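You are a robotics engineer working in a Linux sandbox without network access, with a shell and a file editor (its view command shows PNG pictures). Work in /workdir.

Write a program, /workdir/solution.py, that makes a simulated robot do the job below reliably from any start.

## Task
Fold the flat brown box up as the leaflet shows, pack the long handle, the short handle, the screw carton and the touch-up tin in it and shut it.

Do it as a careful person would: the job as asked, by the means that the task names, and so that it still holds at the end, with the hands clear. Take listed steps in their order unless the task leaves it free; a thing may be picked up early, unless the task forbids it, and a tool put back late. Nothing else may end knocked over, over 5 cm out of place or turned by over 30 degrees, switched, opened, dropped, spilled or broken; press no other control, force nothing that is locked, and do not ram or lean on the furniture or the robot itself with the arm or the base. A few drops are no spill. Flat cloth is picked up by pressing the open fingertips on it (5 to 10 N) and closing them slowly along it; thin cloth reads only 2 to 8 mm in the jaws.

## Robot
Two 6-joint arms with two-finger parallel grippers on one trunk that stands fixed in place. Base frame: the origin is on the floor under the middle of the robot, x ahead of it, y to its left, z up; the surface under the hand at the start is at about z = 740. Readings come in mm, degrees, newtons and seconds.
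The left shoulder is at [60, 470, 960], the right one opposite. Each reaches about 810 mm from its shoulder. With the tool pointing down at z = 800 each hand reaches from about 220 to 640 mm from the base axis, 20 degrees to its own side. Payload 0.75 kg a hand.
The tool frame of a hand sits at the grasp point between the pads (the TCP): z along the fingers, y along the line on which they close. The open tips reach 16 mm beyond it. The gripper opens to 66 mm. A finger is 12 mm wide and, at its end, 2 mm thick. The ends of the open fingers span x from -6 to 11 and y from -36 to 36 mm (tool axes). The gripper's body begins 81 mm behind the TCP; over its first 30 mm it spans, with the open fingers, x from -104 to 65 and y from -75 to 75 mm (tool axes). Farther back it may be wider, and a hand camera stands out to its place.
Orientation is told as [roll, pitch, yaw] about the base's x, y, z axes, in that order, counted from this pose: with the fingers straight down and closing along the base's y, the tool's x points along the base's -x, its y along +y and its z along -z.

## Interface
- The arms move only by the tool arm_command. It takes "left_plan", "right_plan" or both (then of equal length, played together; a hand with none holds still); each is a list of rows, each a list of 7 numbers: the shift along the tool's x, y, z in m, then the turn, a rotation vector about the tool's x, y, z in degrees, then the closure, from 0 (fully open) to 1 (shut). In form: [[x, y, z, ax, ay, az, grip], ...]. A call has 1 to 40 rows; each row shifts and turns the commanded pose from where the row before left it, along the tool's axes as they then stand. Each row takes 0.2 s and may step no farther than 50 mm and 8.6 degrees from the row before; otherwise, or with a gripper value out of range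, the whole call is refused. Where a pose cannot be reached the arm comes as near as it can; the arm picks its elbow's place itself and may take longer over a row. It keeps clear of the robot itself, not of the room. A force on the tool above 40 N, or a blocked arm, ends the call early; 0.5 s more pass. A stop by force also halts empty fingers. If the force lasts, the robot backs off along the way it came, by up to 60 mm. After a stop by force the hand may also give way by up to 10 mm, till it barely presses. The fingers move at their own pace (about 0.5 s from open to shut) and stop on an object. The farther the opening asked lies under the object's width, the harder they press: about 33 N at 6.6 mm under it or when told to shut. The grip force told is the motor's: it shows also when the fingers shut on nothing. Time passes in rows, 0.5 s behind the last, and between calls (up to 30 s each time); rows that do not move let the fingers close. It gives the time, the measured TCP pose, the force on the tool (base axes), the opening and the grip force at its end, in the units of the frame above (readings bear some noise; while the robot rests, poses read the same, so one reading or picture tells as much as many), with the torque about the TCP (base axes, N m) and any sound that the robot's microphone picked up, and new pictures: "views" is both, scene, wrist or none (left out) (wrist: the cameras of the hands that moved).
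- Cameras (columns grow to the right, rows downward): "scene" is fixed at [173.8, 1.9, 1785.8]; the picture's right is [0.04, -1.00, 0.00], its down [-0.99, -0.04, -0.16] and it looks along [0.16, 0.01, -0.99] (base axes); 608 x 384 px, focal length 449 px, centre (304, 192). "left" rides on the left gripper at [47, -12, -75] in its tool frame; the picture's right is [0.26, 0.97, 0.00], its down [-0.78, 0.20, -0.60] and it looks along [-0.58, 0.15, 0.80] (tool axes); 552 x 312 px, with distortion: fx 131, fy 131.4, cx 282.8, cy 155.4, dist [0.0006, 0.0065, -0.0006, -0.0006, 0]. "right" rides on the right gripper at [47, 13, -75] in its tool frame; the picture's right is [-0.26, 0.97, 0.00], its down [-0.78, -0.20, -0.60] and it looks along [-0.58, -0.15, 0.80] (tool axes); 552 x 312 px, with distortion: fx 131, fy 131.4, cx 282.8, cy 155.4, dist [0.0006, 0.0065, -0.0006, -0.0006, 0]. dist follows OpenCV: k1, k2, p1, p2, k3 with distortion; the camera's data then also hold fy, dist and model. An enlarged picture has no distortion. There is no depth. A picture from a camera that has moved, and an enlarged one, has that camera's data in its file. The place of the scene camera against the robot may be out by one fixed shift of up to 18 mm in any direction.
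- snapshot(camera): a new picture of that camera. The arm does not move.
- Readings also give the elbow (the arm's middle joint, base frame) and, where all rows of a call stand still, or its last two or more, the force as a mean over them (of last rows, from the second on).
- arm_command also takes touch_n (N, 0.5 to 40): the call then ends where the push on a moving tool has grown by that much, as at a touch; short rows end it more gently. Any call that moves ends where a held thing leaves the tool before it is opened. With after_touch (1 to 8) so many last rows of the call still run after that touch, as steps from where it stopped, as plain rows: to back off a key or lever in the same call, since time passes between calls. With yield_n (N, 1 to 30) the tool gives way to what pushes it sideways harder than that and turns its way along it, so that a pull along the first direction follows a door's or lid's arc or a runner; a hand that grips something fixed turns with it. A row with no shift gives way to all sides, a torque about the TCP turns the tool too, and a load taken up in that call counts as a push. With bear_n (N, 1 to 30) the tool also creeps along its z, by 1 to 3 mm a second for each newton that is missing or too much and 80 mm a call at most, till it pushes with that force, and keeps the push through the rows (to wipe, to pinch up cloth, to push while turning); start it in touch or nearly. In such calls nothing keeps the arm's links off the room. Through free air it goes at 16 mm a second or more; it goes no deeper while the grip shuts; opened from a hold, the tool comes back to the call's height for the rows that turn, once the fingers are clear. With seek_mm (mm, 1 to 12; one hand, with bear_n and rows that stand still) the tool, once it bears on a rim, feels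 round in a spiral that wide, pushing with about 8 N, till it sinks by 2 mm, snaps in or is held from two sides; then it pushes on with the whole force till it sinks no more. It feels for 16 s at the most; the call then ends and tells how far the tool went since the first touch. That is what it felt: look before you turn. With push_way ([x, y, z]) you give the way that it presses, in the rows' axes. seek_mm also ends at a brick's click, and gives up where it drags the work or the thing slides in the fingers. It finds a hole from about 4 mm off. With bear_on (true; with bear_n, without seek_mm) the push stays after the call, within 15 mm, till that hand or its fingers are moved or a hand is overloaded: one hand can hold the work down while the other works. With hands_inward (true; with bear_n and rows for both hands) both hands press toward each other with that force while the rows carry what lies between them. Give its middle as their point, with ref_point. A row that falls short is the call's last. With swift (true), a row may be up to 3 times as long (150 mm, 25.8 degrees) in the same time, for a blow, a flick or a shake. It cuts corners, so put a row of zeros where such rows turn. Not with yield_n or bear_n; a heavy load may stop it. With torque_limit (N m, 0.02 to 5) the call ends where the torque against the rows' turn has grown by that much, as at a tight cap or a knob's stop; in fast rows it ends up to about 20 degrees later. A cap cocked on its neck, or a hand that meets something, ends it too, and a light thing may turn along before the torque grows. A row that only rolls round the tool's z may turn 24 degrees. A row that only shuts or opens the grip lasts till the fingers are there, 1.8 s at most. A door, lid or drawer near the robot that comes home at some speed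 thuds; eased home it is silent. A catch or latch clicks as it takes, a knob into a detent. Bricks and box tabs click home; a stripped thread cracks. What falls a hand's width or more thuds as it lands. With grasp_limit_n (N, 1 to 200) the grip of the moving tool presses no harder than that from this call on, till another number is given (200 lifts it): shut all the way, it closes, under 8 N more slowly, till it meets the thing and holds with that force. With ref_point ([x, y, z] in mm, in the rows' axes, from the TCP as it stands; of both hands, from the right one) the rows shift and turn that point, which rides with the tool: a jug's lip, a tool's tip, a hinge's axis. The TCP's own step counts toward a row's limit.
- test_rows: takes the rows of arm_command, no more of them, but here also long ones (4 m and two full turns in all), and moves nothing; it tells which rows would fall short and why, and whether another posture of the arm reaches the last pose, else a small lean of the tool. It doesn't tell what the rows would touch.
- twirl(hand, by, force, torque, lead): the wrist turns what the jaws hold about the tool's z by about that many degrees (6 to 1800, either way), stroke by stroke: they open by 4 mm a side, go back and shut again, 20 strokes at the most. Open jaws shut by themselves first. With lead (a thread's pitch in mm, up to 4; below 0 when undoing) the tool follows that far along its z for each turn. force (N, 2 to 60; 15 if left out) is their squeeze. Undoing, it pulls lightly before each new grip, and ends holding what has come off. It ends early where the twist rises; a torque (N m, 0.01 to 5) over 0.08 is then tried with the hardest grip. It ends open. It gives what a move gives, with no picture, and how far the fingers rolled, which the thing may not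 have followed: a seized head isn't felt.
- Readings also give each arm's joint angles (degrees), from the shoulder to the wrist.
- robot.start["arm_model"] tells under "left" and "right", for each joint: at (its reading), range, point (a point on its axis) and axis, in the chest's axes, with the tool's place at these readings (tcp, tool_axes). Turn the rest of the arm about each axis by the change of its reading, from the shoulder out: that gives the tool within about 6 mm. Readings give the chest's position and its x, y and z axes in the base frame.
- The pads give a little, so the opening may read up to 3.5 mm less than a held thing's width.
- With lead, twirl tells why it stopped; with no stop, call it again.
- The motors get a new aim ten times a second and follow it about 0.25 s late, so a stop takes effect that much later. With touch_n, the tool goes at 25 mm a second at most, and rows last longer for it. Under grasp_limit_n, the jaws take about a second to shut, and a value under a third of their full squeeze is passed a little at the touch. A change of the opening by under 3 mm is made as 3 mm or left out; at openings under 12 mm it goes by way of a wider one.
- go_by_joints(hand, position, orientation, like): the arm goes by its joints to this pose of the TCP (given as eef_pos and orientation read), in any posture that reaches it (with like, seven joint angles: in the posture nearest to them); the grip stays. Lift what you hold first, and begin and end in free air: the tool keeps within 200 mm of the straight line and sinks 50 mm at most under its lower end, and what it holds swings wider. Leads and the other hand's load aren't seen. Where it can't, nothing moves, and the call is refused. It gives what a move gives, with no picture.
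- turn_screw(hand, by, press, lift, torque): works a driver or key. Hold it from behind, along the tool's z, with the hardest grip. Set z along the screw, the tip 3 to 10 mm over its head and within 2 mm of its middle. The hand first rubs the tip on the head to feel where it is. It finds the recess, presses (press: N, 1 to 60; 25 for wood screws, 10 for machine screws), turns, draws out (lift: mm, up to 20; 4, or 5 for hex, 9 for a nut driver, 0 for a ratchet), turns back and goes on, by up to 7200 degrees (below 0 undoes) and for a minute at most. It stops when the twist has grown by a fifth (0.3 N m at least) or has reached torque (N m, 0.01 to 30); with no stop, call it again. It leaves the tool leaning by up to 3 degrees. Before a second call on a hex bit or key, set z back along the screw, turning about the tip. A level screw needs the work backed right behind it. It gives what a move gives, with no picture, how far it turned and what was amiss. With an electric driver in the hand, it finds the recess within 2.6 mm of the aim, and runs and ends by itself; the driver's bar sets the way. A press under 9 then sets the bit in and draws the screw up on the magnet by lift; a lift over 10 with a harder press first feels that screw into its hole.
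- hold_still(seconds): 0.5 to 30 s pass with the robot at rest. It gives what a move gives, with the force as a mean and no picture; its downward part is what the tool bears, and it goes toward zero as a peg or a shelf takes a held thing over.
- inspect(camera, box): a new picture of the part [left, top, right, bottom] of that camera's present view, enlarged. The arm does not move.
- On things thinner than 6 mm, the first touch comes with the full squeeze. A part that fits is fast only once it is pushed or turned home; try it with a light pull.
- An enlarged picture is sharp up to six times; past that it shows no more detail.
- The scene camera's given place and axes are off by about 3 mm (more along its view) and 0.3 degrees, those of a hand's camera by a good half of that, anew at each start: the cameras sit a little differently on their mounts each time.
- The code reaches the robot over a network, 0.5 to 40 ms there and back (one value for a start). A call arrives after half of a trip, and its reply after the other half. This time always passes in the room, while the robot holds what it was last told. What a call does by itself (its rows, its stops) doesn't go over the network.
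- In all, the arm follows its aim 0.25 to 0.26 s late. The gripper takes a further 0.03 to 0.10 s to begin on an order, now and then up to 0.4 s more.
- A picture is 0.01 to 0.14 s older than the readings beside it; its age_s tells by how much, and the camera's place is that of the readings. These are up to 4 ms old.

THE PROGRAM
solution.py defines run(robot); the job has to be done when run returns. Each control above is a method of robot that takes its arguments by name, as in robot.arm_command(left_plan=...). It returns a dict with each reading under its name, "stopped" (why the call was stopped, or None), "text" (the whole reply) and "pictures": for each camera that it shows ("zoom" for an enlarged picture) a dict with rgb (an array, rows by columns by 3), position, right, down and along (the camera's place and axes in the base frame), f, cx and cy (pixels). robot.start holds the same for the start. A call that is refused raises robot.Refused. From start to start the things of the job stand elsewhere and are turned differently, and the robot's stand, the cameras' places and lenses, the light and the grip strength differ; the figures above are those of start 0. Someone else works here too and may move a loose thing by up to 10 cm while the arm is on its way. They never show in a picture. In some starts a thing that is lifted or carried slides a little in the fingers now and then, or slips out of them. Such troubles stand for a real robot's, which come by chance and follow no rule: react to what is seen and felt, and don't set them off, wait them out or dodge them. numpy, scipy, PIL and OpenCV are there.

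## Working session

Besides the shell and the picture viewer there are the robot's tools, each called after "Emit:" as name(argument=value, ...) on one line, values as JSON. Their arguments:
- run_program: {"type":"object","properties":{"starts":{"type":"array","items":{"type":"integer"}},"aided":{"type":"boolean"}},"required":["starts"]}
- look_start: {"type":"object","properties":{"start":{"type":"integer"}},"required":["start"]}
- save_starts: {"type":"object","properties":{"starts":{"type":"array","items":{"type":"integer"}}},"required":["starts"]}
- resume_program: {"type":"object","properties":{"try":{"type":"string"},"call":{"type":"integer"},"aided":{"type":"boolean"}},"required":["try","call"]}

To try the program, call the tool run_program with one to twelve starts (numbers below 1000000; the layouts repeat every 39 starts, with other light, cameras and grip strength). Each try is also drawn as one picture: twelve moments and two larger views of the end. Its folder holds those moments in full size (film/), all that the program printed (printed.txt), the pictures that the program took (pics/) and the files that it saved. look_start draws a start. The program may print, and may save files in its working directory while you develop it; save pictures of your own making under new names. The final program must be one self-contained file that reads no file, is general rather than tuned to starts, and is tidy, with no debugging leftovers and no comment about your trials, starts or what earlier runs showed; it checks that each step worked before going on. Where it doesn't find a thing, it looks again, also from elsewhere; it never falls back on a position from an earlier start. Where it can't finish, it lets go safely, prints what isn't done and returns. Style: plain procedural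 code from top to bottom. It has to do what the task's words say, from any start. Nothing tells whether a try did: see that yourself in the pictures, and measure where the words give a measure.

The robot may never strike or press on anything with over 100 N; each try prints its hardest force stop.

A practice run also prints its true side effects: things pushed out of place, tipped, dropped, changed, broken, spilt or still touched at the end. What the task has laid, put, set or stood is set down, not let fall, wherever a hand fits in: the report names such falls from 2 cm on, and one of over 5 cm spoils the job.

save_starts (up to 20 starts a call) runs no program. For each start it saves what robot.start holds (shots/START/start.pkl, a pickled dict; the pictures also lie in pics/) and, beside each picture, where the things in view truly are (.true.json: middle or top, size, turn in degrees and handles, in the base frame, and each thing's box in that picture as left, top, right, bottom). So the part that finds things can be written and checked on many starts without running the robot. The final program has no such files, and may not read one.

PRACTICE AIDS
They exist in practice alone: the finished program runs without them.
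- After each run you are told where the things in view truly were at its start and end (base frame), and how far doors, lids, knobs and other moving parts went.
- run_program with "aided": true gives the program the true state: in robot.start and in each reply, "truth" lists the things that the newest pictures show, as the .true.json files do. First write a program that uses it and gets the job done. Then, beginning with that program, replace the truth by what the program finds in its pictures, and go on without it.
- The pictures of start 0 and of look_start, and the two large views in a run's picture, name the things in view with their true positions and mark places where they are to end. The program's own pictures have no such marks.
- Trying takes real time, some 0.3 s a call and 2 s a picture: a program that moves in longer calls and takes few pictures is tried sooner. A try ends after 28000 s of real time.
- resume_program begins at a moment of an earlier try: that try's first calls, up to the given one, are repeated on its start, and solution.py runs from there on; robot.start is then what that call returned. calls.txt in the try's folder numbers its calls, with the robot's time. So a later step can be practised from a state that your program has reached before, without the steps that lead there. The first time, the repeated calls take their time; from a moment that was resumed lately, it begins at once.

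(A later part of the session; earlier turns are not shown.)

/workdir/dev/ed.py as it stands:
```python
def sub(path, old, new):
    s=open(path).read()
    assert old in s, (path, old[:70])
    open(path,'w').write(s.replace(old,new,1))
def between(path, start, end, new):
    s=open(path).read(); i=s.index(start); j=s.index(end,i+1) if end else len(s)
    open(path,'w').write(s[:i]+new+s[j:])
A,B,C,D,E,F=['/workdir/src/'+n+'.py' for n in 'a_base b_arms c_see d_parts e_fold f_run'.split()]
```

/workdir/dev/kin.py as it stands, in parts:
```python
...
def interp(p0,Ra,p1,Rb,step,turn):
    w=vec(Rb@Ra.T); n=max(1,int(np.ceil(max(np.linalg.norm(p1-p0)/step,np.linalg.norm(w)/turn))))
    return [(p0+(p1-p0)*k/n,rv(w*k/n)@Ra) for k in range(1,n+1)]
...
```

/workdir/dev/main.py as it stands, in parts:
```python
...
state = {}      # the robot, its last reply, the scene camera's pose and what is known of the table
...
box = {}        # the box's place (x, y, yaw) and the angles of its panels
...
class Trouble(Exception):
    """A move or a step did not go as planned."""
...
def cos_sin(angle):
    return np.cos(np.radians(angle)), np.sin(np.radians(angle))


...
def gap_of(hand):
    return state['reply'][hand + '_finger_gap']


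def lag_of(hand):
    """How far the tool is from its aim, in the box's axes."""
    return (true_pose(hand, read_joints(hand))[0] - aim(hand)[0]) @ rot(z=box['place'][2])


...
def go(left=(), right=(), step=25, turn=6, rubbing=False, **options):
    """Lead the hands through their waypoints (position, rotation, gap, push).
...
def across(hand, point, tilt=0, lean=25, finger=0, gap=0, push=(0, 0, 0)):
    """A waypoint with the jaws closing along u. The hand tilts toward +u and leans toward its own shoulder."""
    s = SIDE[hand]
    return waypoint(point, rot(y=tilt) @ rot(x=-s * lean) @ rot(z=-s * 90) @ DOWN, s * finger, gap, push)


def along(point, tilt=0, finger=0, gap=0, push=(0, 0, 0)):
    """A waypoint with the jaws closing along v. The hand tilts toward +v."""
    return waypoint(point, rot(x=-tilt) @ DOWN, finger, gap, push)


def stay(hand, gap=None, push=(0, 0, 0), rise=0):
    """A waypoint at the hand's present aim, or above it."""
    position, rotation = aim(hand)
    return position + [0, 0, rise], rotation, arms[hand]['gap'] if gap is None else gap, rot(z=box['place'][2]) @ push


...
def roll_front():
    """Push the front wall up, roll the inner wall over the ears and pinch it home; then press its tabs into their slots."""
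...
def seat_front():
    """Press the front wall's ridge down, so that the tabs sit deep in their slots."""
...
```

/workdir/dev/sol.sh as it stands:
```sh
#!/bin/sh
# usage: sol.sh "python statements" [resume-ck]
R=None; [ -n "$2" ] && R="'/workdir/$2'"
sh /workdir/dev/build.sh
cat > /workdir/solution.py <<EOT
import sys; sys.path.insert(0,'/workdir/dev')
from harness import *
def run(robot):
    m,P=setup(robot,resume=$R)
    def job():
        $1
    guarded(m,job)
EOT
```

```bash
cd /workdir; sed -n '/^# 199 /,/^# 259 /p' runs/079_start103/out.txt | cut -c1-215; echo; sed -n '/^# 255 /,/^# 285 /p' runs/079_start107/out.txt | cut -c1-215 | head -20; echo;  sed -n '/^# 224 /,/^# 246 /p' runs/079_start87/out.txt | cut -c1-215 | head -18
```

```text
# 199 look_at_box 1s [389.0 28.2 -0.7] err[-1.5 -4.6 -0.8] nS84/87 F21/24 nfe85/74 ffe81/62 sure 0.92
200 roll_front  L[-17 45 24]e[1 0 1]F[1 0 3]g0 R[58 -205 43]e[-1 -2 0]F[2 2 4]g0 
201 roll_front  L[-17 46 20]e[1 1 -0]F[1 -0 28]g0 R[58 -198 41]e[-1 -2 -1]F[-8 -6 2]g0 
202 roll_front  L[-17 46 20]e[1 1 -0]F[-1 5 24]g0 R[57 -117 105]e[-2 2 3]F[-9 -10 1]g44 F=82 T=8 nfe=88 I=8 ffe=86
203 roll_front  L[-17 46 20]e[0 1 -0]F[1 7 22]g0 R[54 -85 90]e[-5 1 -1]F[-8 -10 7]g44 F=94 T=26 nS=80 nfe=122 I=13 ffe=104
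204 roll_front  L[-17 46 20]e[0 1 -0]F[0 6 20]g0 R[54 -76 73]e[-5 3 -2]F[-6 -4 8]g50 T=54 nS=78 nfe=114 fS=78 ffe=114
205 roll_front  L[-17 46 20]e[1 1 -1]F[2 -4 22]g0 R[55 -76 69]e[-4 3 4]F[-7 -4 17]g52 T=56 nfe=116 I=18 fS=79 ffe=117
206 roll_front  L[-17 46 20]e[1 1 -1]F[2 -2 24]g0 R[55 -70 67]e[-4 4 10]F[-9 -9 21]g42 T=58 nS=81 I=22 fS=81
207 roll_front  L[-16 46 20]e[1 2 -1]F[1 -4 23]g0 R[55 -69 64]e[-4 6 17]F[-2 -0 27]g40 T=54 I=31
208 roll_front  L[-16 46 20]e[1 2 -1]F[1 -3 23]g0 R[56 -69 64]e[-3 9 22]F[-16 -13 22]g38 F=93 T=40 I=53 fS=83
209 roll_front  L[-16 46 20]e[1 2 -1]F[2 -2 24]g0 R[56 -68 64]e[-3 12 27]F[-18 -15 23]g36 T=36 nS=83 I=59
210 roll_front  L[-16 46 20]e[1 2 -1]F[0 -2 25]g0 R[57 -70 65]e[-2 18 33]F[5 14 13]g32 T=26 nfe=113 I=73 ffe=114
211 roll_front  l[-16 46 20]e[2 2 -1]F[2 -3 23]g0 R[57 -71 65]e[-2 17 35]F[-9 -3 20]g30 T=24 I=76 fS=84
#! 212 roll_front  l[-16 46 21]e[1 1 0]F[-2 1 4]g0 R[58 -69 66]e[-1 19 36]F[3 3 2]g38 F=91 T=41 nfe=93 I=60 ffe=93 stopped in row 5 (right hand): the force on the tool passed its limit at 40 N (the readings are from
#! roll_front: stopped in row 5 (right hand): the force on the tool passed its limit at 40 N (the readings are from after the stop); the commanded pose is now the measured one
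213 let_go  L[-16 46 21]e[0 0 0]F[2 -0 3]g0 r[58 -68 66]e[-0 1 0]F[11 12 6]g29 T=43 I=58
214 let_go  l[-16 46 21]e[0 0 0]F[2 -2 1]g0 R[61 -70 71]e[3 -1 5]F[-4 -7 4]g0 I=47
215 let_go  L[-17 49 46]e[-1 3 -5]F[5 -4 -6]g0 r[61 -70 71]e[3 -1 5]F[5 5 6]g0 
216 let_go  l[-17 49 46]e[-1 3 -5]F[4 -5 -5]g0 R[59 -66 94]e[-1 3 -2]F[11 13 -3]g0 F=53 T=30 nfe=86 I=39 ffe=82
217 let_go  L[-17 48 75]e[-1 2 -6]F[-0 -1 -7]g0 r[59 -66 94]e[-1 3 -2]F[10 12 -2]g0 
218 let_go  l[-17 48 76]e[-0 2 -5]F[0 -1 -5]g0 R[59 -67 124]e[-0 2 -2]F[10 13 -1]g0 
219 let_go  L[-16 48 115]e[-0 2 -5]F[-0 0 -6]g0 r[59 -67 125]e[-0 2 -2]F[11 11 -2]g0 
220 let_go  l[-16 47 116]e[0 2 -5]F[-0 1 -5]g0 R[54 -70 160]e[-4 -1 -7]F[13 16 1]g0 
221 stand_back  L[-3 231 233]e[0 -0 -5]F[1 -1 -4]g66 R[1 -173 232]e[-1 0 -6]F[9 6 0]g66 L=-2
222 swing  l[-3 231 234]e[0 0 -3]F[1 -1 1]g66 r[2 -174 232]e[-1 -1 -6]F[8 6 -1]g66 
223 swing  l[-3 232 234]e[0 1 -4]F[1 0 1]g66 r[0 -174 231]e[-2 -1 -7]F[-4 -3 -1]g66 
224 stand_back  L[-3 231 234]e[0 0 -4]F[1 -1 -2]g66 R[1 -174 232]e[-1 -1 -5]F[-4 -2 -4]g66 
# 227 look_at_box 2s [387.2 64.8 2.7] err[-0.8 -3.9 -0.5] fS83/86 F53/58 T30/12 I39/54 nfe86/74 ffe82/62 sure 0.96
228 roll_front  L[-17 46 23]e[0 2 -1]F[-2 4 4]g0 R[57 -107 59]e[-2 -0 -0]F[-0 -0 2]g60 
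229 roll_front  L[-17 46 20]e[1 1 -0]F[-0 3 24]g0 R[60 -101 60]e[1 -0 -0]F[-9 -7 2]g60 
230 roll_front  L[-17 46 20]e[1 1 -0]F[-1 7 25]g0 R[56 -75 67]e[-3 1 1]F[-11 -13 3]g58 F=87 T=24 nfe=89 I=35 fS=82 ffe=89
231 roll_front  L[-16 46 20]e[1 2 -0]F[-0 2 26]g0 R[59 -77 57]e[-0 -1 9]F[-12 -14 20]g50 F=75 T=18 nfe=87 I=78 ffe=86
232 roll_front  L[-16 46 20]e[1 2 -0]F[-2 2 26]g0 R[58 -76 56]e[-1 2 14]F[-15 -17 16]g49 I=81
233 roll_front  L[-16 46 21]e[1 2 -0]F[-1 2 26]g0 R[59 -75 50]e[-4 5 12]F[-17 -16 12]g48 I=90
234 roll_front  L[-16 46 21]e[1 2 -0]F[-1 1 26]g0 R[59 -75 49]e[-4 14 16]F[-12 -7 10]g47 T=15 I=94
235 roll_front  l[-16 46 21]e[1 2 -0]F[-1 0 25]g0 R[59 -75 49]e[-4 13 18]F[-13 -10 14]g47 fS=83
236 roll_front  l[-14 48 20]e[3 4 -0]F[-1 3 26]g0 R[68 -90 41]e[6 1 11]F[-6 -9 8]g46 F=51 T=20 nS=88 nfe=106 I=103 fS=89 ffe=102
237 roll_front  l[-15 48 20]e[3 3 -0]F[-1 2 23]g0 R[67 -85 40]e[4 3 10]F[-8 -11 6]g45 F=58 nS=90 nfe=138 I=100 ffe=107
238 roll_front  l[-14 48 20]e[3 4 -0]F[-2 4 27]g0 R[69 -94 35]e[7 -5 4]F[-10 -15 4]g43 F=45 T=28 nS=84 nfe=86 I=85 fS=80 ffe=83
239 roll_front  l[-14 48 20]e[3 4 -0]F[-1 4 28]g0 R[70 -92 35]e[7 -4 5]F[-7 -15 3]g42 F=48 T=30 I=83 ffe=88
#! 240 roll_front  l[-16 47 21]e[2 2 0]F[-2 2 4]g0 R[62 -83 35]e[-0 5 5]F[-5 -8 2]g5 F=90 T=-3 nfe=90 I=21 fS=76 stopped in row 4 (right hand): the held thing left the tool; the commanded pose is now the measured on
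241 roll_front  l[-12 46 25]e[3 -1 4]F[-1 1 2]g0 R[62 -88 31]e[-1 0 1]F[-12 -14 4]g5 F=87 I=18 fS=74
242 roll_front  L[-75 -81 74]e[1 3 -2]F[2 2 5]g0 r[63 -88 31]e[0 -0 0]F[-6 -8 5]g6 
243 roll_front  L[-79 -82 66]e[-3 3 -6]F[-0 3 4]g0 R[64 -92 31]e[2 -4 0]F[-8 -13 6]g5 
244 roll_front  L[-85 -68 34]e[-9 16 -36]F[1 -1 2]g0 R[64 -91 31]e[2 -3 -0]F[-7 -11 15]g6 F=85 T=-1 nS=78 I=21
245 roll_front  L[-79 -81 67]e[-3 3 -6]F[0 3 -7]g0 R[65 -92 31]e[2 -4 0]F[-10 -16 6]g5 F=88 T=-4 I=19
246 roll_front  L[-86 -65 26]e[-10 19 -44]F[1 1 3]g0 R[65 -91 30]e[2 -3 -0]F[12 11 17]g6 F=85 T=-1 nS=71 nfe=88 I=22
247 roll_front  L[-79 -82 67]e[-3 2 -5]F[0 1 -6]g0 R[65 -93 30]e[2 -5 -0]F[-6 -13 5]g5 T=-3
248 roll_front  L[-88 -62 20]e[-12 23 -50]F[-0 1 3]g0 R[64 -91 30]e[2 -3 -1]F[10 10 19]g6 T=-1 nS=65
249 roll_front  L[-78 -83 66]e[-2 1 -6]F[-0 1 -6]g0 R[67 -94 30]e[4 -6 -0]F[-11 -16 4]g6 
250 roll_front  L[-87 -62 19]e[-11 22 -51]F[2 -4 7]g0 R[65 -91 30]e[2 -3 -1]F[1 -3 18]g6 
251 roll_front  L[-79 -84 134]e[-3 0 -6]F[-0 1 -6]g0 R[65 -86 34]e[2 2 4]F[12 12 -1]g6 F=82 nS=67
252 roll_front  l[-79 -85 136]e[-3 -0 -5]F[-0 -0 -4]g0 R[61 -89 97]e[-1 -1 -4]F[1 2 -5]g50 F=52 T=7 nfe=85 I=34 ffe=82
253 stand_back  L[10 229 233]e[-1 -1 -5]F[8 -3 -1]g66 R[-6 -174 233]e[2 -1 -4]F[9 6 0]g66 
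254 swing  l[9 231 233]e[-2 1 -5]F[-4 -0 -1]g66 r[-6 -174 233]e[2 -1 -4]F[8 7 -1]g66 
255 swing  l[9 232 233]e[-2 1 -4]F[-3 -0 -1]g66 r[-7 -174 233]e[1 -1 -5]F[1 -0 0]g66 
256 stand_back  L[10 232 234]e[-1 1 -4]F[-2 -1 -3]g66 R[-8 -173 234]e[0 -0 -4]F[3 3 -0]g66 
# 259 look_at_box 2s [392.8 66.2 4.1] err[2.5 -5.5 -1.0] nS67/68 fS74/77 F50/54 T7/33 I34/2 nfe85/74 ffe82/62 sure 0.84

# 255 look_at_box 1s [399.5 33.5 0.0] err[5.7 5.2 -0.4] nS84/85 F20/19 fbe82/89 sure 0.95
256 roll_front  L[-18 48 21]e[-1 4 -3]F[-4 5 3]g0 R[57 -208 33]e[-2 -2 -1]F[2 1 3]g0 
257 roll_front  L[-17 47 20]e[1 2 -1]F[-2 2 26]g0 R[57 -199 34]e[-2 -0 0]F[-7 -5 2]g0 
258 roll_front  L[-17 47 20]e[1 2 -1]F[-2 6 26]g0 R[56 -116 104]e[-3 4 1]F[-8 -8 0]g44 ffe=89 F=88 I=6 T=7
259 roll_front  L[-17 46 19]e[0 2 -1]F[1 9 23]g0 R[55 -81 90]e[-4 4 -1]F[-6 -10 4]g44 ffe=111 F=96 I=13 T=33 nS=77 nfe=126
260 roll_front  L[-17 46 19]e[0 2 -1]F[-1 9 24]g0 R[55 -76 74]e[-4 3 -1]F[-4 -5 10]g51 fS=76 ffe=123 T=54 nfe=122
261 roll_front  L[-16 46 19]e[1 2 -1]F[0 -2 25]g0 R[56 -75 71]e[-3 3 6]F[-13 -13 18]g53 ffe=125 I=18 nfe=124
262 roll_front  L[-16 47 19]e[1 2 -1]F[1 -1 26]g0 R[56 -70 70]e[-3 4 13]F[-8 -9 25]g43 fS=78 ffe=128 I=21 nS=78 nfe=126
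263 roll_front  L[-16 47 19]e[2 3 -1]F[0 -2 24]g0 R[57 -71 70]e[-2 5 22]F[-6 -6 32]g42 
264 roll_front  L[-15 48 19]e[2 3 -1]F[1 -0 27]g0 R[59 -68 69]e[-0 9 27]F[-18 -19 23]g41 I=34 T=47
265 roll_front  L[-15 48 19]e[2 3 -1]F[1 1 26]g0 R[61 -69 70]e[2 11 33]F[-14 -15 22]g28 ffe=135 I=27 T=53 nfe=133
266 roll_front  L[-15 48 20]e[2 3 -1]F[-1 1 27]g0 R[61 -72 71]e[2 17 39]F[8 12 16]g6 fS=79 ffe=130 F=93 I=23 T=59 nfe=130
267 roll_front  l[-15 48 20]e[2 3 -1]F[-0 -0 26]g0 R[61 -71 71]e[2 17 41]F[-10 -5 16]g0 fS=81 F=91 T=62 nS=81
268 roll_front  L[-75 -82 76]e[1 2 0]F[1 -2 3]g0 r[61 -70 71]e[2 18 41]F[-8 -3 16]g0 
269 roll_front  L[-75 -82 71]e[1 3 -2]F[1 0 3]g0 R[61 -69 69]e[2 19 39]F[-9 -6 22]g0 fS=86 ffe=134 F=92 T=67 nS=86 nfe=134
#! 270 roll_front  L[-75 -83 69]e[1 2 -1]F[-2 4 4]g0 R[61 -69 67]e[2 19 37]F[-2 -2 1]g0 fS=91 ffe=131 I=17 T=77 nS=91 stopped in row 7 (right hand): the force on the tool passed its limit at 41 N (the readings are f
#! roll_front: stopped in row 7 (right hand): the force on the tool passed its limit at 41 N (the readings are from after the stop); the commanded pose is now the measured one
271 let_go  L[-75 -83 69]e[0 -0 0]F[-1 1 2]g0 r[61 -69 67]e[0 0 0]F[-2 -2 3]g0 ffe=109 nfe=130
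272 let_go  l[-75 -83 70]e[0 -0 1]F[-2 1 1]g0 R[61 -69 67]e[0 0 0]F[-2 -2 2]g0 ffe=102
273 let_go  L[-76 -81 94]e[-1 1 -5]F[-1 1 -5]g0 r[61 -69 68]e[0 0 1]F[-1 -1 3]g0 ffe=94 F=91 T=75 nS=89 nfe=121

# 224 look_at_box 1s [392.2 27.0 -1.7] err[-3.1 1.2 0.1] nS84/86 F21/23 sure 0.97
225 roll_front  L[-19 48 22]e[-1 4 -2]F[-4 5 4]g0 R[59 -204 42]e[0 -0 1]F[2 1 3]g0 
226 roll_front  L[-18 47 21]e[-1 2 -0]F[-6 7 26]g0 R[60 -197 41]e[1 -0 0]F[-7 -4 3]g0 
227 roll_front  L[-18 47 21]e[-0 2 -0]F[-3 9 28]g0 R[59 -116 106]e[-0 4 3]F[-8 -10 0]g44 nfe=89 F=85 T=8 I=7 ffe=88
228 roll_front  L[-18 46 21]e[-0 2 0]F[-2 10 24]g0 R[58 -83 92]e[-1 3 1]F[-6 -9 5]g44 nfe=112 F=92 T=34 I=14 ffe=102
229 roll_front  L[-18 46 21]e[-0 1 0]F[-1 9 24]g0 R[57 -76 73]e[-2 4 -3]F[-1 -1 7]g51 nfe=109 T=60 fS=81 ffe=109
230 roll_front  L[-18 46 21]e[-0 2 0]F[-1 1 27]g0 R[57 -76 63]e[-2 3 -2]F[-5 -3 6]g52 nfe=105 F=91 T=65 I=23 fS=84
231 roll_front  L[-17 46 21]e[0 2 -0]F[2 -1 25]g0 R[58 -74 57]e[-1 -0 0]F[-10 -11 13]g44 nS=88 T=73 fS=89
232 roll_front  L[-17 46 21]e[0 2 -0]F[-0 -1 25]g0 R[59 -75 55]e[-0 0 7]F[-2 -3 19]g41 T=70 I=32 ffe=107
233 roll_front  L[-17 47 21]e[0 2 -0]F[-0 1 27]g0 R[60 -76 52]e[1 1 10]F[-16 -15 14]g36 nS=90 nfe=102 T=72 I=41 fS=90 ffe=102
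234 roll_front  L[-17 46 21]e[0 2 -0]F[-1 1 27]g0 R[61 -80 45]e[2 0 8]F[-14 -14 10]g26 nfe=93 T=98 I=39 ffe=93
235 roll_front  L[-17 47 21]e[1 2 0]F[-1 3 28]g0 R[62 -84 44]e[3 5 12]F[8 10 3]g17 nfe=90 I=60 ffe=90
236 roll_front  l[-17 47 21]e[1 2 -0]F[-1 2 26]g0 R[62 -84 44]e[3 4 14]F[4 4 8]g17 
237 roll_front  l[-17 47 21]e[1 3 0]F[1 -0 26]g0 R[63 -86 44]e[4 2 14]F[-11 -14 13]g10 nS=88 T=69 I=106 fS=88
238 roll_front  L[-76 -84 76]e[-0 1 0]F[2 -2 2]g0 r[63 -86 44]e[4 2 14]F[-8 -10 12]g8 I=110
239 roll_front  L[-77 -83 71]e[-1 1 -1]F[2 -1 3]g0 R[64 -84 44]e[5 4 14]F[-9 -10 10]g8 
240 roll_front  L[-77 -83 67]e[-1 2 -3]F[-3 8 22]g0 R[64 -84 41]e[5 4 11]F[7 5 20]g9 T=91 I=90 heard: click, click
241 roll_front  L[-78 -85 139]e[-2 -1 -1]F[-0 1 -6]g0 R[63 -84 41]e[4 4 11]F[-2 -2 -1]g9 
```

```bash
cd /workdir && cat > /tmp/e1.py <<'EOF'
from ed import *
between(E,"def roll_front():","def seat_front():",'''def roll_front():
    """Push the front wall up, roll the inner wall over the ears, pinch it home and press its tabs into their slots.

    Meanwhile the left hand holds the far side upright, which stops the wall from being pushed in over the floor.
    """
    def hold(press=0, against=0, gap=0, rise=0):
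        return across('left', [101.5, 30, 16 + rise], -3, gap=gap, push=(0, -against, -press))

    def inner_pad(v, z, tilt, gap, push=(0, 0, 0)):
        return along([56, v, z], -tilt, 1, gap, push)

    def raising(angle, away=0, rise=0, force=0):
        (c, s), (bent_c, bent_s) = cos_sin(angle), cos_sin(angle + bend)
        length, drop = (52.3, 10 + 1.5 * bent_c) if angle + bend < 90 else (42.3, 1.5 * bent_c)
        return inner_pad(-93.5 - 48 * c - length * bent_c - 1.5 * bent_s - away,
                         1.5 + 48 * s + length * bent_s - drop + rise,
                         np.interp(angle, [20, 90], [22, 12]), np.interp(angle, [55, 90], [0, 44]), (0, force, 0))

    def backing(angle, away=0, rise=0, force=0):
        c, s = cos_sin(angle)
        return along([56, -93 - 38 * c - away, 38 * s + rise], -30, -1, 58, (0, force, 0))

    def rolling(slope):
        """The pad on the inner wall, when that points this far below the level."""
        (c, s), (top_c, top_s) = cos_sin(slope), cos_sin(np.interp(slope, [-90, -10], [5, 50]))
        v = -91.5 + 6.3 * top_s + 37.5 * c + np.interp(slope, [-90, 0, 90], [-3.5, 0, 1.5])
        gap = max(44 * (slope < 0), v + np.interp(slope, [0, 12], [102, 92]))
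        force = np.interp(slope, [-90, -50, 0, 25, 60], [4.5, 6, 6.5, 5.5, 0])
        return inner_pad(v, 49.5 + 6.3 * top_c - 37.5 * s + 1.5 * c, np.interp(slope, [30, 70], [12, 0]), gap,
                         (0, -force * min(s, 0), -force * c))

    def pinch(tilt=0, press=0, z=14):
        return along([56, -88, z], tilt, push=(0, 0, -press))

    def ridge(rise, press=0):
        return across('left', [-72, -83, 53 + rise], -13, 22, push=(0, 0, -press))

    start, bend = box['angles']['front wall'], box['angles']['wall top'] + box['angles']['inner wall']
    lift, slope = (backing, 15) if bend > 80 else (raising, bend - 90)
    state['clicks'] = 0
    go([hold(gap=44, rise=rise) for rise in (70, 35, 0)], [lift(start - 2, 10 + bend / 10, rise) for rise in (60, 10, 0)],
       step=15, grasp_limit_n=200)
    go([hold(gap=44), hold(), hold(), hold(12)], [lift(start - 2, 8), lift(start - 2, 3)], step=3)
    go([hold(12, 2)], [lift(angle, force=4) for angle in np.linspace(start - 2, 90, 11)], step=6)
    for last in (-40, -15, 0, 15, 30, 45, 60, 90):
        if slope < last:
            go([hold(12, 5 * (last < 0))], [rolling(at) for at in np.linspace(slope, last, 6)], step=5, rubbing=True)
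            box['angles'].update({'front wall': 52, 'wall top': 25 + .25 * last, 'inner wall': 25 + .25 * last})
            slope = last
        if lag_of('right')[2] > 27:
            raise Trouble('the inner wall does not go down')
    go(right=[pinch()] * 5, step=5, rubbing=True)
    for _ in range(8):      # if the tabs stick on the floor, working the jaws like a ratchet lifts them
        if gap_of('right') > 11 and not state['clicks']:
            go(right=[pinch(8, z=6)] * 3 + [pinch(4, z=18)] + [pinch(4 - gap_of('right'), z=18)] * 4 + [pinch()],
               turn=3, rubbing=True)
    if not 6.5 < gap_of('right') < 22 and not state['clicks']:
        raise Trouble('the inner wall does not lie against the ears')
    go([hold(), hold(gap=40), hold(gap=40), hold(gap=40, rise=60), across('left', [-15, 45, 75], -8), ridge(35), ridge(5)],
       step=15, rubbing=True)
    for press in (16, 20, 24, 27):
        if not state['clicks']:
            go([ridge(2)], [pinch(-5), pinch(), pinch(), pinch()], turn=3, rubbing=True, grasp_limit_n=200)
            go([ridge(0), ridge(0, 8), ridge(0, 8)] + [ridge(0, press)] * 4, [pinch()] * 3 + [pinch(0, 8)],
               step=3, rubbing=True, grasp_limit_n=14)
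    if state['clicks']:
        box['angles'].update({'front wall': 90, 'wall top': 80, 'inner wall': 100})
    go([ridge(0), ridge(30), ridge(70)], [pinch()], rubbing=True)
    go(right=[stay('right', 50), stay('right', 50), stay('right', 50, rise=70)])


''')
EOF
PYTHONPATH=dev python3 /tmp/e1.py; sh dev/sol.sh "m.latch_front()" runs/079_start107/ck255.pkl; python3 dev/dry2.py 29 9 30; cat dev/rl.sh
```

```text
29   long [246 -39 -84]->[352 -352 -180] lean0 o38 w16  short[522 -10 49]->[352 -280 -45] lean20 o38 w16  screw[363 -202 -46]->[412 -232 90] lean0 o56 w34  touch[405 20 -82]->[472 -220 -180] lean5 o58 w36| The box is folded, packed and shut.  284
9   long [373 -47 -12]->[388 -352 0] lean0 o38 w16  short[352 -220 117]->[328 -256 -90] lean0 o38 w16  screw[547 -28 -130]->[412 -220 -180] lean25 o56 w34| The box is folded, packed and shut.  273
30   screw[538 -191 -106]->[364 -316 45] lean0 o56 w34| The box is folded, packed and shut.  263
grep -hE "roll_front|^#!" runs/$1_*/out.txt | sed -n "${2:-10},\$p" | sed -E 's/roll_front +[lL]\[[^]]*\]e\[[^]]*\]F\[[^]]*\]g[0-9]+//; s/ (nfe|ffe|nS|fS)=[0-9]+//g' | cut -c1-90
```

Emit:
resume_program(try="079_start107", call=255, aided=true)

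```text
start 107: the program ran to its end; ended at 606 s after 34 calls; force stops 0; side effects: none; picture: runs/080_start107/film.png
truly, at the start (base frame, mm): flat brown box middle [333.0, 310.0, 741.0], turned -17.0 degrees; long handle middle [246.0, -39.0, 748.0], turned -84.0 degrees; flat brown box inside top [334.0, 312.0, 743.0], turned -17.0 degrees; short handle middle [522.0, -10.0, 748.0], turned 49.0 degrees; screw carton middle [363.0, -202.0, 750.0], turned -46.0 degrees; touch-up tin middle [405.0, 20.0, 751.0], turned -82.0 degrees; flat brown box right side middle [454.0, 274.0, 741.0], turned to 0.0 degrees (shut 90.0, open 0.0); flat brown box right back ear middle [487.0, 384.0, 741.0], turned to 0.0 degrees (shut 90.0, open 0.0); leaflet middle [669.0, 285.0, 873.0], turned -89.0 degrees; flat brown box back wall middle [367.0, 421.0, 741.0], turned to -0.0 degrees (shut 90.0, open 0.0); flat brown box right front ear middle [419.0, 161.0, 741.0], turned to -0.0 degrees (shut 90.0, open 0.0); flat brown box right lid wing middle [511.0, 496.0, 741.0], turned to 0.0 degrees (shut 90.0, open 0.0); flat brown box front wall middle [300.0, 199.0, 741.0], turned to -0.0 degrees (shut 90.0, open 0.0); flat brown box inner wall middle [284.0, 147.0, 741.0], turned to 0.0 degrees (shut 90.0, open 0.0); flat brown box lid middle [399.0, 527.0, 741.0], turned to 0.0 degrees (shut 90.0, open 0.0); flat brown box wall top middle [292.0, 173.0, 741.0], turned to -0.0 degrees (shut 90.0, open 0.0)
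truly, at the end (base frame, mm): flat brown box middle [394.0, 29.0, 741.0], turned 1.0 degrees; long handle middle [424.0, -323.0, 748.0], turned -1.0 degrees; flat brown box inside top [394.0, 31.0, 743.0], turned 1.0 degrees; short handle middle [452.0, -254.0, 748.0], turned 0.0 degrees; screw carton middle [356.0, -239.0, 750.0], turned -91.0 degrees; touch-up tin middle [310.0, -329.0, 751.0], turned -171.0 degrees; flat brown box wall top middle [396.0, -59.0, 789.0], turned to 91.9 degrees (shut 90.0, open 0.0); flat brown box front wall middle [396.0, -63.0, 766.0], turned to 89.4 degrees (shut 90.0, open 0.0); flat brown box inner wall middle [396.0, -55.0, 766.0], turned to 87.2 degrees (shut 90.0, open 0.0); flat brown box lid middle [391.0, 256.0, 745.0], turned to -2.0 degrees (shut 90.0, open 0.0); flat brown box right front ear middle [467.0, -58.0, 765.0], turned to 89.6 degrees (shut 90.0, open 0.0); flat brown box lid flap middle [390.0, 362.0, 747.0], turned to 0.5 degrees (shut 90.0, open 0.0); flat brown box right lid wing middle [507.0, 260.0, 745.0], turned to 1.4 degrees (shut 90.0, open 0.0); flat brown box left lid wing middle [276.0, 257.0, 745.0], turned to 1.3 degrees (shut 90.0, open 0.0); flat brown box back wall middle [393.0, 145.0, 743.0], turned to 2.8 degrees (shut 90.0, open 0.0); flat brown box right back ear middle [467.0, 122.0, 765.0], turned to 82.4 degrees (shut 90.0, open 0.0)
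truly, parts that move: flat brown box right side turns from 90 (shut) to 0 (open) degrees: 0 at the start, 0 to 147.2 on the way, 91.5 at the end; flat brown box right back ear turns from 90 (shut) to 0 (open) degrees: 0 at the start, -28.8 to 150 on the way, 82.4 at the end; flat brown box back wall turns from 90 (shut) to 0 (open) degrees: -0 at the start, -0.1 to 20.2 on the way, 2.8 at the end; flat brown box right front ear turns from 90 (shut) to 0 (open) degrees: -0 at the start, -28.8 to 147.2 on the way, 89.6 at the end; flat brown box right lid wing turns from 90 (shut) to 0 (open) degrees: 0 at the start, 0 to 6.6 on the way, 1.4 at the end; flat brown box front wall turns from 90 (shut) to 0 (open) degrees: -0 at the start, -0 to 90.6 on the way, 89.4 at the end; flat brown box inner wall turns from 90 (shut) to 0 (open) degrees: 0 at the start, 0 to 110 on the way, 87.2 at the end; flat brown box lid turns from 90 (shut) to 0 (open) degrees: 0 at the start, -2.1 to 0.1 on the way, -2 at the end
```

```bash
cd /workdir && cut -c1-215 runs/080_start107/out.txt | head -40
```

```text
256 roll_front  L[101 31 33]e[0 2 -1]F[1 -1 2]g45 R[57 -208 33]e[-2 -2 -1]F[2 0 2]g0 fS=72 fbe=82 B=3 ffe=80 F=20 L=-2 nbe=85 nS=84 nfe=87
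257 roll_front  L[100 31 32]e[-0 1 -2]F[-3 4 18]g2 R[58 -199 33]e[-1 -0 -1]F[-6 -4 3]g0 fS=90 F=15
258 roll_front  L[100 31 32]e[-0 1 -2]F[-4 8 19]g2 R[56 -116 105]e[-3 4 3]F[-8 -9 1]g44 fS=92 ffe=90 F=86 I=7 T=8 nfe=89
259 roll_front  L[100 30 31]e[-1 0 -3]F[3 6 20]g2 R[55 -83 88]e[-4 3 -3]F[-6 -9 4]g44 F=91 I=13 T=43 nfe=94
260 roll_front  L[100 30 31]e[-0 -0 -3]F[3 5 18]g2 R[55 -77 70]e[-4 2 -5]F[-2 -3 7]g50 T=66 nfe=98
261 roll_front  L[100 29 31]e[-0 -0 -3]F[-5 2 18]g2 R[55 -78 60]e[-4 1 -5]F[0 1 7]g53 I=25 T=70 nS=86
262 roll_front  L[101 30 31]e[0 1 -3]F[-4 2 20]g2 R[56 -76 53]e[-3 -2 -4]F[-8 -10 12]g44 I=35 T=72 nfe=95
263 roll_front  L[101 30 31]e[0 1 -3]F[-4 1 19]g2 R[57 -78 46]e[-2 -2 -1]F[-1 -2 11]g40 I=48 nfe=93
#! 264 roll_front  L[101 31 31]e[1 1 -3]F[-3 4 3]g2 R[57 -79 43]e[-2 -1 1]F[-5 -4 0]g33 I=58 T=76 nS=88 stopped in row 6 (right hand): the held thing left the tool; the commanded pose is now the measured one
265 roll_front  L[101 31 31]e[1 2 -2]F[6 -3 20]g2 R[58 -79 42]e[-1 -2 0]F[-10 -9 7]g33 T=77
#! 266 roll_front  L[101 31 31]e[1 2 -3]F[-2 3 3]g2 R[58 -81 39]e[-1 -1 2]F[-5 -7 1]g26 F=89 I=62 T=87 nfe=90 stopped in row 6 (right hand): the held thing left the tool; the commanded pose is now the measured one
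267 roll_front  L[101 31 31]e[1 2 -3]F[7 -3 20]g2 R[59 -81 39]e[-0 -1 2]F[-13 -13 5]g26 
268 roll_front  L[102 32 31]e[1 2 -2]F[1 2 20]g2 R[59 -84 37]e[0 5 5]F[13 16 0]g18 I=72 T=90
269 roll_front  l[102 32 31]e[1 2 -2]F[1 0 19]g2 R[59 -84 37]e[0 4 7]F[-4 -2 1]g18 
270 roll_front  l[101 31 31]e[0 2 -3]F[2 -1 19]g2 R[60 -88 36]e[1 -0 6]F[-12 -12 10]g10 I=108 T=70
271 roll_front  L[-76 -83 72]e[-0 1 -3]F[2 -2 4]g0 r[60 -88 36]e[1 0 6]F[-8 -8 10]g8 I=110
272 roll_front  L[-77 -82 67]e[-1 2 -5]F[1 -0 6]g0 R[61 -88 35]e[2 0 5]F[-10 -12 9]g8 
273 roll_front  L[-77 -82 65]e[-1 3 -5]F[2 -2 24]g0 R[61 -88 33]e[2 0 3]F[2 1 17]g9 I=91 T=90 heard: click, click
274 roll_front  L[-78 -83 135]e[-2 1 -5]F[-0 0 -6]g0 R[61 -88 33]e[2 0 3]F[11 10 -1]g9 
275 roll_front  l[-78 -84 137]e[-2 0 -3]F[2 -2 -4]g0 R[59 -88 95]e[-0 0 -5]F[-0 0 -4]g50 
276 stand_back  L[-0 231 235]e[-0 -0 -2]F[8 -3 0]g66 R[-0 -174 234]e[-0 -1 -4]F[8 5 0]g66 
277 swing  l[-1 231 235]e[-1 0 -3]F[0 -0 2]g66 r[-0 -174 234]e[-0 -1 -4]F[8 5 -1]g66 
278 swing  l[-1 231 235]e[-1 0 -3]F[-0 -0 2]g66 r[-0 -174 234]e[-0 -1 -4]F[-3 -2 0]g66 
279 stand_back  L[0 232 235]e[0 1 -3]F[0 -1 -1]g66 R[0 -174 234]e[0 -1 -4]F[4 1 -0]g66 
# 282 look_at_box 2s [400.0 35.0 0.5] err[6.1 5.9 -0.2] nS89/87 fS92/94 F89/90 T89/81 I90/100 nfe90/88 ffe90/86 nbe85/88 fbe82/92 sure 0.95
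283 seat_front  l[2 231 236]e[0 1 -2]F[1 -2 -1]g66 R[-1 -82 74]e[-1 1 -0]F[2 2 2]g11 
284 seat_front  l[2 231 236]e[0 1 -2]F[1 -1 -1]g66 R[-1 -82 67]e[-1 0 -1]F[2 4 36]g0 F=90 I=87 T=92
285 seat_front  l[2 231 236]e[0 1 -1]F[0 -0 -2]g66 R[-1 -81 130]e[-1 1 1]F[1 -1 -5]g0 nS=90
286 stand_back  L[2 231 237]e[0 -0 -1]F[-1 -0 -2]g66 R[-1 -174 238]e[0 -1 -0]F[8 5 0]g66 
# 289 look_at_box 1s [400.2 36.0 0.5] err[5.9 6.4 -0.3] T92/82 I87/98 fbe82/97 sure 0.98
```

```bash
cd /workdir && wc -l src/*.py dev/main.py && ls runs | tail -20
```

```text
   123 src/a_base.py
   234 src/b_arms.py
   475 src/c_see.py
   234 src/d_parts.py
   399 src/e_fold.py
   149 src/f_run.py
  1614 dev/main.py
  3228 total
071_start18
072_start18
073_start10
074_start40
074_start48
074_start53
074_start55
074_start60
074_start61
075_start55
076_start55
077_start55
078_start55
079_start101
079_start103
079_start107
079_start87
079_start92
079_start99
080_start107
```

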